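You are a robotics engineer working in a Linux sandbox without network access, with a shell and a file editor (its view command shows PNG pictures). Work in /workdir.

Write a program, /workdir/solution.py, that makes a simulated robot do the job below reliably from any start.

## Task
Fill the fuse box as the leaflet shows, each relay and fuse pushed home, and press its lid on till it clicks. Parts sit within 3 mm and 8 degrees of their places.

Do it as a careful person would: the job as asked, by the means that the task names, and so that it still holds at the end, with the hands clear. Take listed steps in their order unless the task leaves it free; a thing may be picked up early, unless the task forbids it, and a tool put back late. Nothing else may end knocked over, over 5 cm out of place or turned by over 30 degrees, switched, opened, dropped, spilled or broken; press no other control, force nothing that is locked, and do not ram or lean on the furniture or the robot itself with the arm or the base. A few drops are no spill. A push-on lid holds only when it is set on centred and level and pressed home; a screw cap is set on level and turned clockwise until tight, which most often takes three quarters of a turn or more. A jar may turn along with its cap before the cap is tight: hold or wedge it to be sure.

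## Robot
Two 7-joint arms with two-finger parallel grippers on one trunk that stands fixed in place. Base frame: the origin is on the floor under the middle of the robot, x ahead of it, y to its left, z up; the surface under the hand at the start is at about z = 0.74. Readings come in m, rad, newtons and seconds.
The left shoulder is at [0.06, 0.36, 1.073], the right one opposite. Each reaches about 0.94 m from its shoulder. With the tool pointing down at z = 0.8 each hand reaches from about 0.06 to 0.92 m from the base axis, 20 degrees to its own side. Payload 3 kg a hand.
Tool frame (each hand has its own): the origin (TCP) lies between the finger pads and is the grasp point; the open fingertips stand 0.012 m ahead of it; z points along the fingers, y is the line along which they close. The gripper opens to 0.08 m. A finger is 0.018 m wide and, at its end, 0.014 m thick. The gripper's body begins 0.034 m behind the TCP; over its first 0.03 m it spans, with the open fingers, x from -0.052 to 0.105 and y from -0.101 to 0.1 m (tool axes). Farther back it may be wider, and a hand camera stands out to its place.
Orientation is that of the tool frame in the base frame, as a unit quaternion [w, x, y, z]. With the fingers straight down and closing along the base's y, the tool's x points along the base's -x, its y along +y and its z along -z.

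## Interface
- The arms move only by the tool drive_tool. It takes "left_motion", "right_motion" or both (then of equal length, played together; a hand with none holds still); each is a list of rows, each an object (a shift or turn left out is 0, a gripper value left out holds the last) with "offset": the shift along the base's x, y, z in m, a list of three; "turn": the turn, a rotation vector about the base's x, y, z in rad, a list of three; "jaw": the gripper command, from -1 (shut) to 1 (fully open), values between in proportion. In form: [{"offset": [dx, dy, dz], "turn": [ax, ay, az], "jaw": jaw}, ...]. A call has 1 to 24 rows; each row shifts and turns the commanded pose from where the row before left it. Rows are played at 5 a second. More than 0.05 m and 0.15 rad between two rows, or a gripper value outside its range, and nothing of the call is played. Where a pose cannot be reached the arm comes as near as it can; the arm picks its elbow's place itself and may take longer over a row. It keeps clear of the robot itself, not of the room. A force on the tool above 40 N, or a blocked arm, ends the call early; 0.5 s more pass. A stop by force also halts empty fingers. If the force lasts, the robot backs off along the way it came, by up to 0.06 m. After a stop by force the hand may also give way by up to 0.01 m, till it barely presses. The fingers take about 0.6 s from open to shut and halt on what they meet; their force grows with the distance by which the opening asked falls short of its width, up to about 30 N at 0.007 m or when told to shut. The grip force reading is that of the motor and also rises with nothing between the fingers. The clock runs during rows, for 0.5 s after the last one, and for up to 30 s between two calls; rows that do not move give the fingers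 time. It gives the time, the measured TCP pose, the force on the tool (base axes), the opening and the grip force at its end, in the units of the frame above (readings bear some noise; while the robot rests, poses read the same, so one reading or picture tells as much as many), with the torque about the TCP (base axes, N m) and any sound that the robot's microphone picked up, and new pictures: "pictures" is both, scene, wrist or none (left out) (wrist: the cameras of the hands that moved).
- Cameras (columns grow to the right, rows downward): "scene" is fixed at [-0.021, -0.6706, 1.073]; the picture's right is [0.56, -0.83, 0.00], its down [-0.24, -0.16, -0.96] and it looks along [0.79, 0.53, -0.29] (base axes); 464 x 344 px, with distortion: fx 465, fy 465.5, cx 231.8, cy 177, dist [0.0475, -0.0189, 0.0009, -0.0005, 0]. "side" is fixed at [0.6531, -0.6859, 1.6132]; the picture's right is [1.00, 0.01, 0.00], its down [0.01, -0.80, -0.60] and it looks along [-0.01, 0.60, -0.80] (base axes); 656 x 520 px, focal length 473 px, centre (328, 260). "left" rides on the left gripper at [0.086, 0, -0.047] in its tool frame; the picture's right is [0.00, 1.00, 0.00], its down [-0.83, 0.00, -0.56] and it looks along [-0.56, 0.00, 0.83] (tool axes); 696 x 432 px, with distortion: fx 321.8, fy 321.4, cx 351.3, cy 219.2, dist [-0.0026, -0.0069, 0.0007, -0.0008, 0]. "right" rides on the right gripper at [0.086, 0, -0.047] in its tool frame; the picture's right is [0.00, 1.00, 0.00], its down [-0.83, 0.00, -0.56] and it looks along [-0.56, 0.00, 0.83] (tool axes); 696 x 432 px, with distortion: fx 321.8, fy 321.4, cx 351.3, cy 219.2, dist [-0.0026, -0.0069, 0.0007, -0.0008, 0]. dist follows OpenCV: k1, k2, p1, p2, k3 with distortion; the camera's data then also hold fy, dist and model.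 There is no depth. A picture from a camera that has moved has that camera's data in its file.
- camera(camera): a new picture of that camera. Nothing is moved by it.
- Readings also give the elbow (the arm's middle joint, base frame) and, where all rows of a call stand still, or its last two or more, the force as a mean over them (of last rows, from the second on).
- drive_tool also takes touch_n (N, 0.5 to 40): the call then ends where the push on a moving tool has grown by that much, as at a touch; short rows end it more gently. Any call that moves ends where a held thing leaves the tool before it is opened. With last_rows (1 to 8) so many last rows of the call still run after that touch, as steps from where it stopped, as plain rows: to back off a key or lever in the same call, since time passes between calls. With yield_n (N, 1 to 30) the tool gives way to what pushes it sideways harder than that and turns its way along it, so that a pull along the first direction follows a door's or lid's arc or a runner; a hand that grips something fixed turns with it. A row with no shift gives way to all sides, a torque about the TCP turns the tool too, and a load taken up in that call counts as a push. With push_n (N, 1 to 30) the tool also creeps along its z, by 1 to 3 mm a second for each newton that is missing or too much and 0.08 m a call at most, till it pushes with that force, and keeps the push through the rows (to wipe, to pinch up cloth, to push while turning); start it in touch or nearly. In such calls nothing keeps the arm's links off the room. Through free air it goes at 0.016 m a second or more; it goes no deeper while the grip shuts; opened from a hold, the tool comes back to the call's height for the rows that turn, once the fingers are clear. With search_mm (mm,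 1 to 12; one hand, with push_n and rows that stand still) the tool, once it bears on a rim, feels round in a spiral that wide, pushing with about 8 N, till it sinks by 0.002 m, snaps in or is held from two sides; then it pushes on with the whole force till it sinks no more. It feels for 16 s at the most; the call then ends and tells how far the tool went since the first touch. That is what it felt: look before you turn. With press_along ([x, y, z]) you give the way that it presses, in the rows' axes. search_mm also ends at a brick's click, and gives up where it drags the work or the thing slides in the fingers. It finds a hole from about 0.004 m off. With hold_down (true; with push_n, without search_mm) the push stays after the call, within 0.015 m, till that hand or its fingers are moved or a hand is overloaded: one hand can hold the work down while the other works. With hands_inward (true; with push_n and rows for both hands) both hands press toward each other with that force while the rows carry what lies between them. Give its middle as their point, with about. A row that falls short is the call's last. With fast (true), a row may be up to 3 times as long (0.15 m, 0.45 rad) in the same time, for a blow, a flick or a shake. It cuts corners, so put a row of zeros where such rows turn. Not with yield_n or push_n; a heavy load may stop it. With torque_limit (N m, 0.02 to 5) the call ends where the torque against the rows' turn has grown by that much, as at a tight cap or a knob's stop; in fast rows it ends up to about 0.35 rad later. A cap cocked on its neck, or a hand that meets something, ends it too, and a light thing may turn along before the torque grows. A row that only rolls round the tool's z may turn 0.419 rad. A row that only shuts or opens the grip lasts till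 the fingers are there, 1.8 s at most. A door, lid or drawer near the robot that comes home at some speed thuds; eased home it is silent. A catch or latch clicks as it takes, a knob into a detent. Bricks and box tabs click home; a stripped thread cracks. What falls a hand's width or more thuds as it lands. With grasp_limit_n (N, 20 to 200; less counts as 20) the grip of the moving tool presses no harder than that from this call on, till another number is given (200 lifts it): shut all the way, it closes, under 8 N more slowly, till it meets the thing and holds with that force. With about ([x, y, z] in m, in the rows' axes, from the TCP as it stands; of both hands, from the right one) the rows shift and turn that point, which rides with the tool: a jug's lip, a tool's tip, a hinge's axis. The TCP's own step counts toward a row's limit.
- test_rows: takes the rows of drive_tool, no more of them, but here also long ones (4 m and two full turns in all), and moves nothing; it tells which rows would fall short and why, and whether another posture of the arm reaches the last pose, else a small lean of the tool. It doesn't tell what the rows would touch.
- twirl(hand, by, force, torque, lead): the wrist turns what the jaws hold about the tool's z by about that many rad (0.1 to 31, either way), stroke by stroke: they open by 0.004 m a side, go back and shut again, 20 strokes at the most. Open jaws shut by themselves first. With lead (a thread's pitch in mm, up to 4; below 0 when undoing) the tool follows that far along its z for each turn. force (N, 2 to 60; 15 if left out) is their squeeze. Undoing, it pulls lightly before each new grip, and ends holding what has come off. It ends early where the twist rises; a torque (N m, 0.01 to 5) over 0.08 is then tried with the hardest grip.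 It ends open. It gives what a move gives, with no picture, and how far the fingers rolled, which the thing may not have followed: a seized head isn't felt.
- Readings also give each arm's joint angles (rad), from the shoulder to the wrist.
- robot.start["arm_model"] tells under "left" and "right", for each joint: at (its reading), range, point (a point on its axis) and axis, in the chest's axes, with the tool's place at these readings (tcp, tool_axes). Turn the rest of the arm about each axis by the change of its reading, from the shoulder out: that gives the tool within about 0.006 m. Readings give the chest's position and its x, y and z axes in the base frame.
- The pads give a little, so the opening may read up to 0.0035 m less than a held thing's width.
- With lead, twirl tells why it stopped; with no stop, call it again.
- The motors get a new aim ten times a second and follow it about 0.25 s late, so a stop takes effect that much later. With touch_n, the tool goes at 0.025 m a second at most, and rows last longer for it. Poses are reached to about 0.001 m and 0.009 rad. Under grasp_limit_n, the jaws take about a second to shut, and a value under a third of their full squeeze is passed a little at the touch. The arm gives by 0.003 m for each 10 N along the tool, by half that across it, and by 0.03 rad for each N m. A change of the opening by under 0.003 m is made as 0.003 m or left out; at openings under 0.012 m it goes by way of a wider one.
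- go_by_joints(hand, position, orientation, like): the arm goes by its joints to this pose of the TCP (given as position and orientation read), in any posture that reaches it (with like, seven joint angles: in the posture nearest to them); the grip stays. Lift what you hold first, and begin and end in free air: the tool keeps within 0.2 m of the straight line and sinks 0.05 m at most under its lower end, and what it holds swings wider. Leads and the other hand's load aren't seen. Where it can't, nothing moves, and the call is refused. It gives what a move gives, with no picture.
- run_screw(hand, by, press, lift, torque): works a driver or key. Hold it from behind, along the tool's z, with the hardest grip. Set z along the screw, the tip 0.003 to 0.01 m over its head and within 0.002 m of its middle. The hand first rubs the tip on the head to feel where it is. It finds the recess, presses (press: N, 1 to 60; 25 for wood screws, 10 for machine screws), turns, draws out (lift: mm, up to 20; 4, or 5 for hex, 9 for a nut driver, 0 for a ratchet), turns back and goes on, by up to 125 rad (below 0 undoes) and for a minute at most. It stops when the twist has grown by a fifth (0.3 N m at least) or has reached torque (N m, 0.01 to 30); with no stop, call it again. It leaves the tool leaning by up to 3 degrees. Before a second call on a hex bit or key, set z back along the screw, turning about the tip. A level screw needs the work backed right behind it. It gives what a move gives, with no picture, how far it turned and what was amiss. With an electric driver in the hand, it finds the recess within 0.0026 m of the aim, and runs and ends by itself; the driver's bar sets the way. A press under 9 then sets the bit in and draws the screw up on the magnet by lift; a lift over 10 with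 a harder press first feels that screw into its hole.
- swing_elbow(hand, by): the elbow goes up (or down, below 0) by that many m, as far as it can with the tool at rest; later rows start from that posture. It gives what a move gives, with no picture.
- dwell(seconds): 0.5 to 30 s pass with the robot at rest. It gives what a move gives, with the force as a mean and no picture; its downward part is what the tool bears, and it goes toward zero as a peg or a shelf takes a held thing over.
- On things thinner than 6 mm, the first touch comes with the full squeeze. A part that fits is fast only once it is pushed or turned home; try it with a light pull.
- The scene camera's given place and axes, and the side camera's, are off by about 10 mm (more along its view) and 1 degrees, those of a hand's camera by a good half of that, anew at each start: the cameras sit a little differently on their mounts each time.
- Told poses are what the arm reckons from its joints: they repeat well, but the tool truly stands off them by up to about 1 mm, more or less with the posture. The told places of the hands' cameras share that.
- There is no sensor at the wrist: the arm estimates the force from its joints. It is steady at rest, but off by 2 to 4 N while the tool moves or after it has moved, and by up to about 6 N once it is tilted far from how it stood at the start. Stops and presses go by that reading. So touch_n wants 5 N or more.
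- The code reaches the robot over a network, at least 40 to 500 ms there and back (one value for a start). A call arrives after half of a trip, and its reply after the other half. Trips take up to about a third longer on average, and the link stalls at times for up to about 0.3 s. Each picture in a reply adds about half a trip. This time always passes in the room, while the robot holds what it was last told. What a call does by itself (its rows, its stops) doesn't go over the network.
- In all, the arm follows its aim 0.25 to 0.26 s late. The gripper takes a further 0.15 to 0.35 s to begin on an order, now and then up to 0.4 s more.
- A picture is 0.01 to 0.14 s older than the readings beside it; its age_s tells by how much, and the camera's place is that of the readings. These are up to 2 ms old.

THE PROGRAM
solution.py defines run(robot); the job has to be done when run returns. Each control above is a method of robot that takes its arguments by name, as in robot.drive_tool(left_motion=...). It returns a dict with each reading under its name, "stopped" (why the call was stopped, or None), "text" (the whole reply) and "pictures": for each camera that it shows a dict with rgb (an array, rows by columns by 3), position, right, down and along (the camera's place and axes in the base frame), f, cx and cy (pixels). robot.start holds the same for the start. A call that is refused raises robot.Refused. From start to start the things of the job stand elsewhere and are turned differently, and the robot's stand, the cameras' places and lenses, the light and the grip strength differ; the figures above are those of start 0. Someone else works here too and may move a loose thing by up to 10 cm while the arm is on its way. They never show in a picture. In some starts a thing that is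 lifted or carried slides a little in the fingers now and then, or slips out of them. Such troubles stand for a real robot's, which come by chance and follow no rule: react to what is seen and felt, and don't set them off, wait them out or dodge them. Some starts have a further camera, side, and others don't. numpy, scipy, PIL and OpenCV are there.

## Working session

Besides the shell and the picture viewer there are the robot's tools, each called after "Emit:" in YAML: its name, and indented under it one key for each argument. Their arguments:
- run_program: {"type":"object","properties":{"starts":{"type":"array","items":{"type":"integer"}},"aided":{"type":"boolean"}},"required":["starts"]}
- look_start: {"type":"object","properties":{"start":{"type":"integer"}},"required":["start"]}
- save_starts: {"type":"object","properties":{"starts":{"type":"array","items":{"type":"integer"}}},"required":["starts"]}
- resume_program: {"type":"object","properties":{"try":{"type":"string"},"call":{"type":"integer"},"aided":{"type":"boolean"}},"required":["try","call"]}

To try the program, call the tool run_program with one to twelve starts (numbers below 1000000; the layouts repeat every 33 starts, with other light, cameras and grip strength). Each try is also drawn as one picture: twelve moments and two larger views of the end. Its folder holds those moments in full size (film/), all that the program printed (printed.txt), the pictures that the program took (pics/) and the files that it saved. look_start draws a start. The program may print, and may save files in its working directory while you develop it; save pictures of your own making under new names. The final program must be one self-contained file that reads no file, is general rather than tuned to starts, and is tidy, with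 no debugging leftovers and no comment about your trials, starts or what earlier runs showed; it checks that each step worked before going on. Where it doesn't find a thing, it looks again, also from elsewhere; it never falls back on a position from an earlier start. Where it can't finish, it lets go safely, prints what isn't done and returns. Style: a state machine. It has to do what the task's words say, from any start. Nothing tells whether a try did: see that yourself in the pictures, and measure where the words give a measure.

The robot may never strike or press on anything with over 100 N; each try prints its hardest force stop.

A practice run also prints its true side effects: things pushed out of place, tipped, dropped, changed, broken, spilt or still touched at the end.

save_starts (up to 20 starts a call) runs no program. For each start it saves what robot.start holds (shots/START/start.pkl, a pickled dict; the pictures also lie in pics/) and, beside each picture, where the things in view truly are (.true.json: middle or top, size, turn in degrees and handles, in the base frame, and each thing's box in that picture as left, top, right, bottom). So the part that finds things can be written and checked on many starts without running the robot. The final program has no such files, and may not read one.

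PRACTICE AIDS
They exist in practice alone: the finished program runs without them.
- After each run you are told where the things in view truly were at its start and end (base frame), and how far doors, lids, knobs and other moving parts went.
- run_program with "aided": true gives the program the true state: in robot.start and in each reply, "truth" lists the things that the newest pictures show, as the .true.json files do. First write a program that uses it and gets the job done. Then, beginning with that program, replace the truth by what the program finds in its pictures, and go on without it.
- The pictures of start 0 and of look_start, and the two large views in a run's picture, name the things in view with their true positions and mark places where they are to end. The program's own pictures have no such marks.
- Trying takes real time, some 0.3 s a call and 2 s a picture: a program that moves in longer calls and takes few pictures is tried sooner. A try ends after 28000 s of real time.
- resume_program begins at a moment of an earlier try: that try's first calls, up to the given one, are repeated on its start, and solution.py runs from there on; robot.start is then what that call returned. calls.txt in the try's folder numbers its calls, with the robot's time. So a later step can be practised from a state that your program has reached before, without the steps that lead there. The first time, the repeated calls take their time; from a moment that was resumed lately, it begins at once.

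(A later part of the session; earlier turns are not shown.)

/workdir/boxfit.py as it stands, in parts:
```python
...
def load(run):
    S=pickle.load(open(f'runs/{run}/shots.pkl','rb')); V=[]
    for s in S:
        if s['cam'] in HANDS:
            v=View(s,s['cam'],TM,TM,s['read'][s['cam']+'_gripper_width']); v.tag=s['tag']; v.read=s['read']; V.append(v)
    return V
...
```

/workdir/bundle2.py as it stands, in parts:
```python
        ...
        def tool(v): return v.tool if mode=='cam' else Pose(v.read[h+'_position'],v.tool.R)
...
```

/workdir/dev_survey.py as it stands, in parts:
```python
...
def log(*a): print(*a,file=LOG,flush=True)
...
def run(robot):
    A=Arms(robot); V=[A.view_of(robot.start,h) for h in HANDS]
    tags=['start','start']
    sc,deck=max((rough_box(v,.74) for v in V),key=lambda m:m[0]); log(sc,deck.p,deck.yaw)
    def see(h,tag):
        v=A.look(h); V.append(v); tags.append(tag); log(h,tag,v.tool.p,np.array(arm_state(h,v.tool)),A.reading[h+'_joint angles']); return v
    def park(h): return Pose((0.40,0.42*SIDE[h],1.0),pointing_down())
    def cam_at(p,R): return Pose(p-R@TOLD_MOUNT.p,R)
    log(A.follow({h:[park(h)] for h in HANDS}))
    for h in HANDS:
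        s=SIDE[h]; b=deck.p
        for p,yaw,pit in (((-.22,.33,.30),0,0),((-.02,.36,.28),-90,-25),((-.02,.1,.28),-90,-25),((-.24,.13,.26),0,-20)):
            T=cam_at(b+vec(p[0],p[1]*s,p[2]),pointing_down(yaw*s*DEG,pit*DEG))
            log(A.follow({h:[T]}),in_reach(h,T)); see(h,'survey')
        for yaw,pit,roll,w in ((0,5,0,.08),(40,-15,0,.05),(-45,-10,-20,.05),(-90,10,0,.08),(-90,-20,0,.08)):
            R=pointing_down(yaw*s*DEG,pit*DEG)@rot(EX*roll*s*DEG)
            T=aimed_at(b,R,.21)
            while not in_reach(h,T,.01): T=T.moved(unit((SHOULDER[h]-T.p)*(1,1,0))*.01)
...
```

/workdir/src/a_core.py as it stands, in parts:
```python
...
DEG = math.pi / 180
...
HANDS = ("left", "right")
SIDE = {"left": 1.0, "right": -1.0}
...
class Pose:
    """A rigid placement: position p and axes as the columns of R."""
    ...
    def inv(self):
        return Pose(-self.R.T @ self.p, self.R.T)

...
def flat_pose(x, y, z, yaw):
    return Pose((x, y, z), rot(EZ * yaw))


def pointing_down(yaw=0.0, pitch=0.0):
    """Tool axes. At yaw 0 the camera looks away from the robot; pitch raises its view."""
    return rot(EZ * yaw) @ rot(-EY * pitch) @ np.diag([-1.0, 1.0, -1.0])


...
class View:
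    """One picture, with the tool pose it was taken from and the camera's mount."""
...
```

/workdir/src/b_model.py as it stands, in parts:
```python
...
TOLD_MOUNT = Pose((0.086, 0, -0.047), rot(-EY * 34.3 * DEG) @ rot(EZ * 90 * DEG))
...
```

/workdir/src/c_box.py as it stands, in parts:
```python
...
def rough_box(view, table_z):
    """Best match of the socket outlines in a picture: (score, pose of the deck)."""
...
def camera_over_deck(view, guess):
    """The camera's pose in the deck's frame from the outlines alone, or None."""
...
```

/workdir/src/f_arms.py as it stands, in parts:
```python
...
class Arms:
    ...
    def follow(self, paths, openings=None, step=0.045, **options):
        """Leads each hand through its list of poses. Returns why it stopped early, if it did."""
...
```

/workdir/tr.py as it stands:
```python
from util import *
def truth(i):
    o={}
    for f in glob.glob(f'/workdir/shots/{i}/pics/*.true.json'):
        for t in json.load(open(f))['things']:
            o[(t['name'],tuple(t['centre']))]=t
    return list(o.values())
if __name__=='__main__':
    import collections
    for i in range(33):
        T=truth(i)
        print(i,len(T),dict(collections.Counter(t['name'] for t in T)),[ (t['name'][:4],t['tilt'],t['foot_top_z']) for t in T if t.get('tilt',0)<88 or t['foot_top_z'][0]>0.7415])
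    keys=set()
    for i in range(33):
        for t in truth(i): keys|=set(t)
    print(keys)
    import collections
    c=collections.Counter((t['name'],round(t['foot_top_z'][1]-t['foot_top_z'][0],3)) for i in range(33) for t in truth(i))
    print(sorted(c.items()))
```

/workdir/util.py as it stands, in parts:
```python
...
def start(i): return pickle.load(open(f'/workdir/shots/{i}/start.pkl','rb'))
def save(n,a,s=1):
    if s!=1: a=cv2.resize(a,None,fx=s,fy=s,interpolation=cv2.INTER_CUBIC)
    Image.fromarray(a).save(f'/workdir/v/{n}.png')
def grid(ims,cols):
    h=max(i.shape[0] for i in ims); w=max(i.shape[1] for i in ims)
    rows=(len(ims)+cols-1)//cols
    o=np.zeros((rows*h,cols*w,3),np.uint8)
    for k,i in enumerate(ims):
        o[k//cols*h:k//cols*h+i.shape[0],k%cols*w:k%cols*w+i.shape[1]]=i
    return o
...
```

View /workdir/start0/pics/000_side.png

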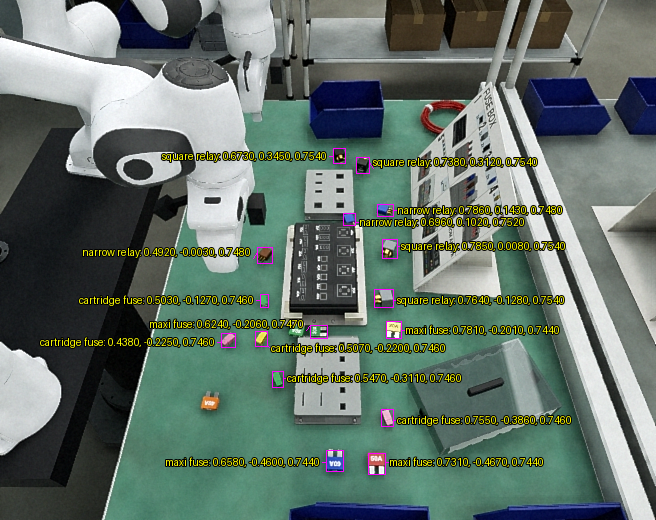

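View /workdir/start0/pics/000_right.png

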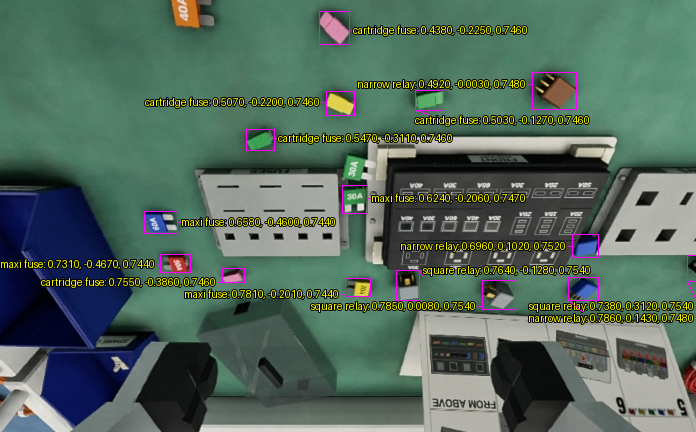

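```bash
cd /workdir && cat allbox.py xlib.py xlib2.py show.py; python -c "
from util import *
for i in range(33):
    s=start(i); print(i,np.round(s['left_position'],2),np.round(s['right_position'],2),list(s['pictures']))
print(s.keys())
"; ls shots/0/pics runs/006_start0
```

```text
from bundle import *
from tr import truth
from parts0 import rectv
ims=[];big=[];BX={}
for i in range(33):
    s=util.start(i); V=[View(s['pictures'][h],h,TM,TM,.08) for h in HANDS]
    r=[(coarse(v,z),v) for v in V for z in (.78,.79,.80)]
    (sc,B),v=max(r,key=lambda a:a[0][0]); T=np.array([t['centre'] for t in truth(i)])
    print(i,round(float(sc)),B.p,round(B.yaw/DEG),'parts x',T[:,0].min(),T[:,0].max(),'y',T[:,1].min(),T[:,1].max())
    ims.append(rectv(v,B@Pose(R=np.array([[0,-1,0],[-1,0,0],[0,0,-1.]])),(-.115,.115),(-.072,.066),.0006,1))
util.save('a',util.grid(ims,5))
import numpy as np, pickle, time
from scipy.spatial.transform import Rotation as Rot
def qmat(q): return Rot.from_quat([q[1],q[2],q[3],q[0]]).as_matrix()
def rot(ax,a): return Rot.from_rotvec(np.array(ax,float)*a).as_matrix()
DOWN=np.diag([-1.,1,-1])
def down(yaw=0,pitch=0): return rot([0,0,1],np.radians(yaw))@rot([0,1,0],-np.radians(pitch))@DOWN
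class X:
    def __init__(s,robot):
        s.r=robot; s.last=robot.start; s.shots=[]
    def pose(s,h): return np.array(s.last[h+'_position']),qmat(s.last[h+'_orientation'])
    def rows(s,h,p,R,n=None,jaw=None):
        p0,R0=s.pose(h)
        d=np.array(p)-p0; w=Rot.from_matrix(R@R0.T).as_rotvec()
        n=n or max(1,int(np.ceil(max(np.linalg.norm(d)/.04,np.linalg.norm(w)/.13))))
        rows=[{'offset':(d/n).tolist(),'turn':(w/n).tolist()} for _ in range(n)]
        if jaw is not None: rows[0]['jaw']=jaw
        return rows
    def go(s,h,p,R,jaw=None,n=None,**k):
        rows=s.rows(h,p,R,n,jaw)
        for i in range(0,len(rows),24):
            s.last=s.r.drive_tool(**{h+'_motion':rows[i:i+24]},**k)
        p1,R1=s.pose(h)
        print('go',h,np.round(p,4),'err',np.round((p1-p)*1e3,1),round(np.degrees(Rot.from_matrix(R1@R.T).magnitude()),2),s.last['stopped'],'t',s.last['clock'],s.last[h+'_force'],s.last[h+'_joint angles'])
        return s.last
    def jaw(s,h,w,n=4,**k):
        s.last=s.r.drive_tool(**{h+'_motion':[{'jaw':w/.04-1}]+[{}]*n},**k)
        print('jaw',h,w,s.last[h+'_gripper_width'],s.last[h+'_grasp_force'],s.last['stopped'])
    def shot(s,c,tag=''):
        r=s.r.camera(camera=c)
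        d=dict(r['pictures'][c]); d['cam']=c; d['tag']=tag
        d['read']={k:v for k,v in s.last.items() if k not in('pictures','text')}
        d['keys']=list(r)
        s.shots.append(d); pickle.dump(s.shots,open('shots.pkl','wb'))
        return d
CAMP=np.array([0.086,0,-0.047]); ALONG=np.array([-0.5635,0,0.8261])
def aim(target,R,dist,off=0):
    # TCP position so that the camera looks at target from dist
    a=rot([0,1,0],np.radians(-off))@ALONG
    return np.array(target)-R@(CAMP+a*dist)
import sys; sys.path.insert(0,'/workdir/src')
import pickle
LOG=open('log.txt','w')
def log(*a): print(*a,file=LOG,flush=True)
np.set_printoptions(suppress=True,linewidth=200,precision=2)
def qmat(q): return Rotation.from_quat([q[1],q[2],q[3],q[0]]).as_matrix()
class X:
    def __init__(s,robot):
        s.r=robot; s.last=robot.start; s.shots=[]; s.cmd={h:s.pose(h) for h in HANDS}
    def pose(s,h): return Pose(s.last[h+'_position'],qmat(s.last[h+'_orientation']))
    def rows(s,h,T,n=None):
        d=T.p-s.cmd[h].p; w=rotvec_of(T.R@s.cmd[h].R.T)
        n=n or max(1,int(np.ceil(max(np.linalg.norm(d)/.04,np.linalg.norm(w)/.13))))
        return [{'offset':(d/n).tolist(),'turn':(w/n).tolist()} for _ in range(n)]
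    def say(s,what,h):
        L=s.last; log(what,h,L['clock'],np.array(L[h+'_position'])*1e3,'F',L[h+'_force'],'w',L[h+'_gripper_width'],L[h+'_grasp_force'],L['stopped'],{k:v for k,v in L.items() if not k.startswith(('left','right','chest')) and k not in('text','pictures','clock','stopped')})
    def go(s,h,T,n=None,**k):
        rows=s.rows(h,T,n)
        for i in range(0,len(rows),24): s.last=s.r.drive_tool(**{h+'_motion':rows[i:i+24]},**k)
        s.cmd[h]=s.pose(h) if s.last['stopped'] or 'push_n' in k else T
        s.say('go %s'%((s.pose(h).p-T.p)*1e3),h)
    def jaw(s,h,w,**k):
        s.last=s.r.drive_tool(**{h+'_motion':[{'jaw':w/.04-1}]},**k); s.say('jaw',h)
    def shot(s,c,tag=''):
        d=dict(s.r.camera(camera=c)['pictures'][c]); d['cam']=c; d['tag']=tag
        d['read']={k:v for k,v in s.last.items() if k not in('pictures','text')}
        s.shots.append(d); pickle.dump(s.shots,open('shots.pkl','wb'))
import sys,glob; from util import *
R=sorted(glob.glob('runs/*'))[-1] if sys.argv[1]=='-' else 'runs/'+sys.argv[1]
S=pickle.load(open(R+'/shots.pkl','rb')); ims=[]
for i,s in enumerate(S):
    if s['tag'] in sys.argv[2].split(','):
        im=np.ascontiguousarray(s['rgb'][::-1,::-1][:260,190:510]); cv2.putText(im,f"{i} {s['cam']} {s['tag']}",(5,250),0,.5,(255,255,0)); ims.append(im)
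save('a',grid(ims,int(sys.argv[3])),float(sys.argv[4]))
0 [0.51 0.14 1.07] [ 0.5  -0.21  1.05] ['scene', 'right', 'left', 'side']
1 [0.48 0.22 1.1 ] [ 0.52 -0.16  1.09] ['scene', 'right', 'left', 'side']
2 [0.64 0.11 1.05] [ 0.49 -0.38  1.03] ['scene', 'right', 'left', 'side']
3 [0.6  0.16 1.05] [ 0.44 -0.27  1.02] ['scene', 'right', 'left', 'side']
4 [0.65 0.14 1.04] [ 0.53 -0.35  1.01] ['scene', 'right', 'left', 'side']
5 [0.61 0.1  1.08] [ 0.56 -0.34  1.02] ['scene', 'right', 'left', 'side']
6 [0.56 0.3  1.01] [ 0.61 -0.31  1.05] ['scene', 'right', 'left', 'side']
7 [0.65 0.22 1.06] [ 0.52 -0.23  1.06] ['scene', 'right', 'left', 'side']
8 [0.57 0.32 1.05] [ 0.58 -0.1   1.08] ['scene', 'right', 'left', 'side']
9 [0.54 0.24 1.05] [ 0.48 -0.2   1.04] ['scene', 'right', 'left', 'side']
10 [0.52 0.3  1.06] [ 0.63 -0.21  1.01] ['scene', 'right', 'left', 'side']
11 [0.63 0.14 1.04] [ 0.58 -0.29  1.02] ['scene', 'right', 'left', 'side']
12 [0.55 0.25 1.03] [ 0.56 -0.29  1.1 ] ['scene', 'right', 'left', 'side']
13 [0.5  0.13 1.07] [ 0.51 -0.36  1.06] ['scene', 'right', 'left', 'side']
14 [0.53 0.27 1.1 ] [ 0.54 -0.14  1.  ] ['scene', 'right', 'left', 'side']
15 [0.48 0.24 1.02] [ 0.65 -0.24  1.1 ] ['scene', 'right', 'left', 'side']
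16 [0.52 0.26 1.  ] [ 0.6  -0.22  1.02] ['scene', 'right', 'left', 'side']
17 [0.5  0.23 1.04] [ 0.53 -0.23  1.05] ['scene', 'right', 'left', 'side']
18 [0.62 0.24 1.05] [ 0.51 -0.3   1.06] ['scene', 'right', 'left', 'side']
19 [0.51 0.12 1.03] [ 0.58 -0.32  1.02] ['scene', 'right', 'left', 'side']
20 [0.5  0.25 1.01] [ 0.57 -0.17  1.05] ['scene', 'right', 'left', 'side']
21 [0.53 0.17 1.06] [ 0.45 -0.28  1.06] ['scene', 'right', 'left', 'side']
22 [0.54 0.35 1.06] [ 0.6  -0.13  1.03] ['scene', 'right', 'left', 'side']
23 [0.54 0.3  1.04] [ 0.63 -0.28  1.03] ['scene', 'right', 'left', 'side']
24 [0.52 0.1  1.01] [ 0.55 -0.34  1.06] ['scene', 'right', 'left', 'side']
25 [0.58 0.27 1.02] [ 0.52 -0.29  1.05] ['scene', 'right', 'left', 'side']
26 [0.61 0.27 1.09] [ 0.51 -0.22  1.02] ['scene', 'right', 'left', 'side']
27 [0.59 0.14 1.  ] [ 0.5  -0.34  1.04] ['scene', 'right', 'left', 'side']
28 [0.63 0.24 1.02] [ 0.61 -0.24  1.07] ['scene', 'right', 'left', 'side']
29 [0.53 0.21 1.1 ] [ 0.6  -0.29  1.06] ['scene', 'right', 'left', 'side']
30 [0.64 0.13 1.03] [ 0.56 -0.29  1.01] ['scene', 'right', 'left', 'side']
31 [0.49 0.25 1.09] [ 0.59 -0.2   1.08] ['scene', 'right', 'left', 'side']
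32 [0.55 0.25 1.06] [ 0.64 -0.19  1.03] ['scene', 'right', 'left', 'side']
dict_keys(['stopped', 'text', 'clock', 'left_position', 'left_orientation', 'left_force', 'left_torque', 'left_gripper_width', 'left_grasp_force', 'left_joint angles', 'left_elbow', 'right_position', 'right_orientation', 'right_force', 'right_torque', 'right_gripper_width', 'right_grasp_force', 'right_joint angles', 'right_elbow', 'chest position', 'chest axes', 'pictures', 'arm_model'])
runs/006_start0:
calls.txt
film
film.png
log.txt
pics
printed.txt
shots.pkl
solution.py

shots/0/pics:
000_left.json
000_left.png
000_left.true.json
000_right.json
000_right.png
000_right.true.json
000_scene.json
000_scene.png
000_scene.true.json
000_side.json
000_side.png
000_side.true.json
```

```bash
cd /workdir && python - <<'E'
import re
s=open('dev_survey.py').read()
s=s.replace("""    sc,deck=max((rough_box(v,.74) for v in V),key=lambda m:m[0]); log(sc,deck.p,deck.yaw)
""","")
s=s.replace("""    log(A.follow({h:[park(h)] for h in HANDS}))
""","""    log(A.follow({h:[Pose((0.42,0.2*SIDE[h],1.06),pointing_down(-25*SIDE[h]*DEG,12*DEG))] for h in HANDS}))
    W=[see(h,'first') for h in HANDS]
    R=[rough_box(v,.74) for v in W]
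    for v,(sc,d) in zip(W,R): log('rough',sc,d.p,d.yaw,camera_over_deck(v,d.inv()@v.pose) is not None)
    sc,deck=max(R,key=lambda m:m[0]); deck=flat_pose(*deck.p[:2],.79,deck.yaw)
    log(A.follow({h:[park(h)] for h in HANDS}))
""")
open('dev_survey.py','w').write(s)
E
cat src/a_core.py src/b_model.py src/c_box.py src/f_arms.py dev_survey.py > solution.py; python -c "import solution"
```

```text
(no output)
```

Emit:
run_program:
  starts: [0,6]

```text
start 0: the program ran to its end; ended at 79 s after 46 calls; force stops 0; side effects: none; picture: runs/007_start0/film.png
truly, at the start (base frame, m): square relay middle [0.673, 0.345, 0.754], turned -75.0 degrees; square relay middle [0.764, -0.128, 0.754], turned -171.0 degrees; square relay middle [0.738, 0.312, 0.754], turned 67.0 degrees; square relay middle [0.785, 0.008, 0.754], turned -113.0 degrees; narrow relay middle [0.786, 0.143, 0.748], turned -112.0 degrees; narrow relay middle [0.492, -0.003, 0.748], turned 152.0 degrees; narrow relay middle [0.696, 0.102, 0.752], turned -165.0 degrees; cartridge fuse middle [0.438, -0.225, 0.746], turned -131.0 degrees; cartridge fuse middle [0.503, -0.127, 0.746], turned 102.0 degrees; cartridge fuse middle [0.507, -0.22, 0.746], turned 65.0 degrees; cartridge fuse middle [0.755, -0.386, 0.746], turned -73.0 degrees; cartridge fuse middle [0.547, -0.311, 0.746], turned -68.0 degrees; maxi fuse middle [0.731, -0.467, 0.744], turned -91.0 degrees; maxi fuse middle [0.781, -0.201, 0.744], turned -99.0 degrees; maxi fuse middle [0.624, -0.206, 0.747], turned 90.0 degrees; maxi fuse middle [0.658, -0.46, 0.744], turned 88.0 degrees
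truly, at the end (base frame, m): square relay middle [0.673, 0.345, 0.754], turned -75.0 degrees; square relay middle [0.764, -0.128, 0.754], turned -171.0 degrees; square relay middle [0.738, 0.312, 0.754], turned 67.0 degrees; square relay middle [0.785, 0.008, 0.754], turned -113.0 degrees; narrow relay middle [0.786, 0.143, 0.748], turned -112.0 degrees; narrow relay middle [0.492, -0.003, 0.748], turned 152.0 degrees; narrow relay middle [0.696, 0.102, 0.752], turned -165.0 degrees; cartridge fuse middle [0.438, -0.225, 0.746], turned -131.0 degrees; cartridge fuse middle [0.503, -0.127, 0.746], turned 102.0 degrees; cartridge fuse middle [0.507, -0.22, 0.746], turned 65.0 degrees; cartridge fuse middle [0.755, -0.386, 0.746], turned -73.0 degrees; cartridge fuse middle [0.547, -0.311, 0.746], turned -68.0 degrees; maxi fuse middle [0.731, -0.467, 0.744], turned -91.0 degrees; maxi fuse middle [0.781, -0.201, 0.744], turned -99.0 degrees; maxi fuse middle [0.624, -0.206, 0.747], turned 90.0 degrees; maxi fuse middle [0.658, -0.46, 0.744], turned 88.0 degrees

start 6: the program ran to its end; ended at 66 s after 46 calls; force stops 0; side effects: none; picture: runs/007_start6/film.png
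truly, at the start (base frame, m): square relay middle [0.346, 0.258, 0.754], turned 40.0 degrees; square relay middle [0.722, 0.007, 0.754], turned -136.0 degrees; square relay middle [0.498, 0.414, 0.754], turned 75.0 degrees; square relay middle [0.476, 0.237, 0.754], turned 59.0 degrees; narrow relay middle [0.721, 0.111, 0.748], turned -101.0 degrees; narrow relay middle [0.681, 0.38, 0.748], turned 49.0 degrees; narrow relay middle [0.734, 0.252, 0.748], turned 27.0 degrees; cartridge fuse middle [0.638, -0.149, 0.746], turned 171.0 degrees; cartridge fuse middle [0.46, -0.143, 0.746], turned -78.0 degrees; cartridge fuse middle [0.58, -0.368, 0.747], turned -66.0 degrees; cartridge fuse middle [0.716, -0.147, 0.746], turned 179.0 degrees; cartridge fuse middle [0.51, -0.264, 0.746], turned -88.0 degrees; maxi fuse middle [0.445, 0.017, 0.744], turned -125.0 degrees; maxi fuse middle [0.368, -0.189, 0.744], turned 44.0 degrees; maxi fuse middle [0.73, -0.036, 0.744], turned -108.0 degrees; maxi fuse middle [0.736, 0.064, 0.744], turned 176.0 degrees
truly, at the end (base frame, m): square relay middle [0.346, 0.258, 0.754], turned 40.0 degrees; square relay middle [0.722, 0.007, 0.754], turned -136.0 degrees; square relay middle [0.498, 0.414, 0.754], turned 75.0 degrees; square relay middle [0.476, 0.237, 0.754], turned 59.0 degrees; narrow relay middle [0.721, 0.111, 0.748], turned -101.0 degrees; narrow relay middle [0.681, 0.38, 0.748], turned 49.0 degrees; narrow relay middle [0.734, 0.252, 0.748], turned 27.0 degrees; cartridge fuse middle [0.638, -0.149, 0.746], turned 171.0 degrees; cartridge fuse middle [0.46, -0.143, 0.746], turned -78.0 degrees; cartridge fuse middle [0.58, -0.368, 0.747], turned -66.0 degrees; cartridge fuse middle [0.716, -0.147, 0.746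], turned 179.0 degrees; cartridge fuse middle [0.51, -0.264, 0.746], turned -88.0 degrees; maxi fuse middle [0.445, 0.017, 0.744], turned -125.0 degrees; maxi fuse middle [0.368, -0.189, 0.744], turned 44.0 degrees; maxi fuse middle [0.73, -0.036, 0.744], turned -108.0 degrees; maxi fuse middle [0.736, 0.064, 0.744], turned 176.0 degrees
```

```bash
cd /workdir && cat runs/007_start0/log.txt | cut -c1-330; grep rough runs/007_start6/log.txt
cat > dv.py <<'E'
import sys,glob,pickle,importlib,os
sys.path.insert(0,'/workdir')
import util
from tr import truth
SRC=sorted(glob.glob('/workdir/src/[a-z]_*.py'))
exec(compile('\n'.join(open(f).read() for f in SRC),'/workdir/v/all.py','exec'))
open('/workdir/v/all.py','w').write('\n'.join(open(f).read() for f in SRC))
np.set_printoptions(suppress=True,linewidth=200,precision=3)
def thaw(d):
    v=View.__new__(View); v.__dict__.update(d); v.tool=Pose(*d['tool']); v.pose=v.tool@TOLD_MOUNT if d.get('pose') is None else Pose(*d['pose']); return v
def views(run): return [thaw(d) for d in pickle.load(open(f'/workdir/runs/{run}/views.pkl','rb'))]
def up(im): return np.ascontiguousarray(im[::-1,::-1])
E
python - <<'E'
from dv import *
V=views('007_start0')
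print([(v.hand,v.tag) for v in V])
util.save('a',util.grid([up(v.rgb) for v in V if v.tag in('first','survey','lid')],3),.9)
E
```

```text
None
left first [0.421 0.2   1.06 ] [ 0.315 -0.017] [0.414, -0.578, 0.002, 2.724, 0.007, 0.78, -0.024]
right first [ 0.419 -0.2    1.06 ] [ 0.315 -0.017] [0.33, -0.578, 0.089, 2.719, 0.077, 0.791, -0.075]
rough 0.26849687099456787 [ 0.627 -0.055  0.802] 0.0 False
rough 0.3396882116794586 [ 0.632 -0.051  0.796] 0.0 False
None
None True
left survey [0.498 0.279 1.043] [0.399 0.179] [0.215, -0.274, -0.03, 2.445, -0.012, 0.972, 0.192]
None True
left survey [0.611 0.251 0.991] [ 0.511 -1.333] [0.283, 0.204, 0.03, 2.018, -0.469, 1.11, -1.004]
None True
left survey [ 0.612 -0.008  0.99 ] [ 0.643 -0.981] [0.588, 0.607, 0.131, 1.382, -0.401, 1.464, -0.756]
None True
left survey [0.457 0.08  0.976] [0.478 0.604] [0.497, 0.098, 0.052, 2.166, 0.19, 1.189, 0.457]
None
left box [ 0.603 -0.05   0.924] [0.581 0.663] [0.634, 0.525, 0.024, 1.733, -0.087, 0.822, 0.716]
None
left box [ 0.646 -0.037  0.926] [0.64  1.251] [0.52, 0.693, 0.026, 1.419, 0.255, 1.127, 1.121]
None
left box [ 0.602 -0.089  0.92 ] [ 0.65  -0.071] [0.731, 0.742, 0.065, 1.353, -0.412, 1.25, 0.138]
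None
left box [ 0.631 -0.01   0.922] [ 0.576 -1.035] [0.195, 0.553, 0.398, 1.763, -0.084, 0.773, -0.986]
None
left box [ 0.631 -0.081  0.923] [ 0.684 -0.887] [0.6, 0.883, 0.204, 1.093, -0.414, 1.44, -0.709]
None
None True
right survey [ 0.497 -0.38   1.042] [ 0.391 -0.043] [0.038, -0.293, -0.08, 2.468, -0.028, 0.967, -0.021]
None True
right survey [ 0.612 -0.352  0.992] [ 0.486 -1.494] [0.14, 0.147, -0.009, 2.105, -0.51, 1.019, -1.143]
None True
right survey [ 0.612 -0.093  0.992] [ 0.584 -1.105] [0.407, 0.414, 0.173, 1.698, -0.442, 1.316, -0.82]
None True
right survey [ 0.456 -0.18   0.978] [0.436 0.418] [0.298, -0.026, 0.077, 2.313, 0.14, 1.185, 0.298]
None
right box [ 0.603 -0.05   0.926] [0.525 0.534] [0.431, 0.375, 0.099, 1.974, -0.115, 0.73, 0.609]
None
right box [ 0.646 -0.063  0.928] [0.595 1.128] [0.347, 0.548, 0.079, 1.656, 0.222, 1.065, 0.997]
None
right box [ 0.602 -0.012  0.921] [ 0.581 -0.174] [0.55, 0.529, 0.127, 1.716, -0.496, 1.086, 0.122]
None
right box [ 0.63  -0.09   0.923] [ 0.531 -1.17 ] [0.002, 0.433, 0.436, 1.953, -0.028, 0.726, -1.155]
None
right box [ 0.63  -0.019  0.925] [ 0.62  -0.992] [0.41, 0.642, 0.255, 1.515, -0.459, 1.253, -0.735]
None
None
right lid [ 0.768 -0.35   0.994] [0.633 0.014] [0.051, 0.569, -0.049, 1.456, 0.03, 1.122, -0.003]
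None
right lid [ 0.792 -0.44   0.994] [ 0.661 -0.894] [-0.147, 0.677, 0.054, 1.279, -0.035, 1.187, -0.88]
rough 0.3325352370738983 [ 0.589 -0.007  0.778] 0.0 False
rough 0.2935853600502014 [0.586 0.002 0.79 ] 0.0 True
[('left', 'start'), ('right', 'start'), ('left', 'first'), ('right', 'first'), ('left', 'survey'), ('left', 'survey'), ('left', 'survey'), ('left', 'survey'), ('left', 'box'), ('left', 'box'), ('left', 'box'), ('left', 'box'), ('left', 'box'), ('right', 'survey'), ('right', 'survey'), ('right', 'survey'), ('right', 'survey'), ('right', 'box'), ('right', 'box'), ('right', 'box'), ('right', 'box'), ('right', 'box'), ('right', 'lid'), ('right', 'lid')]
```

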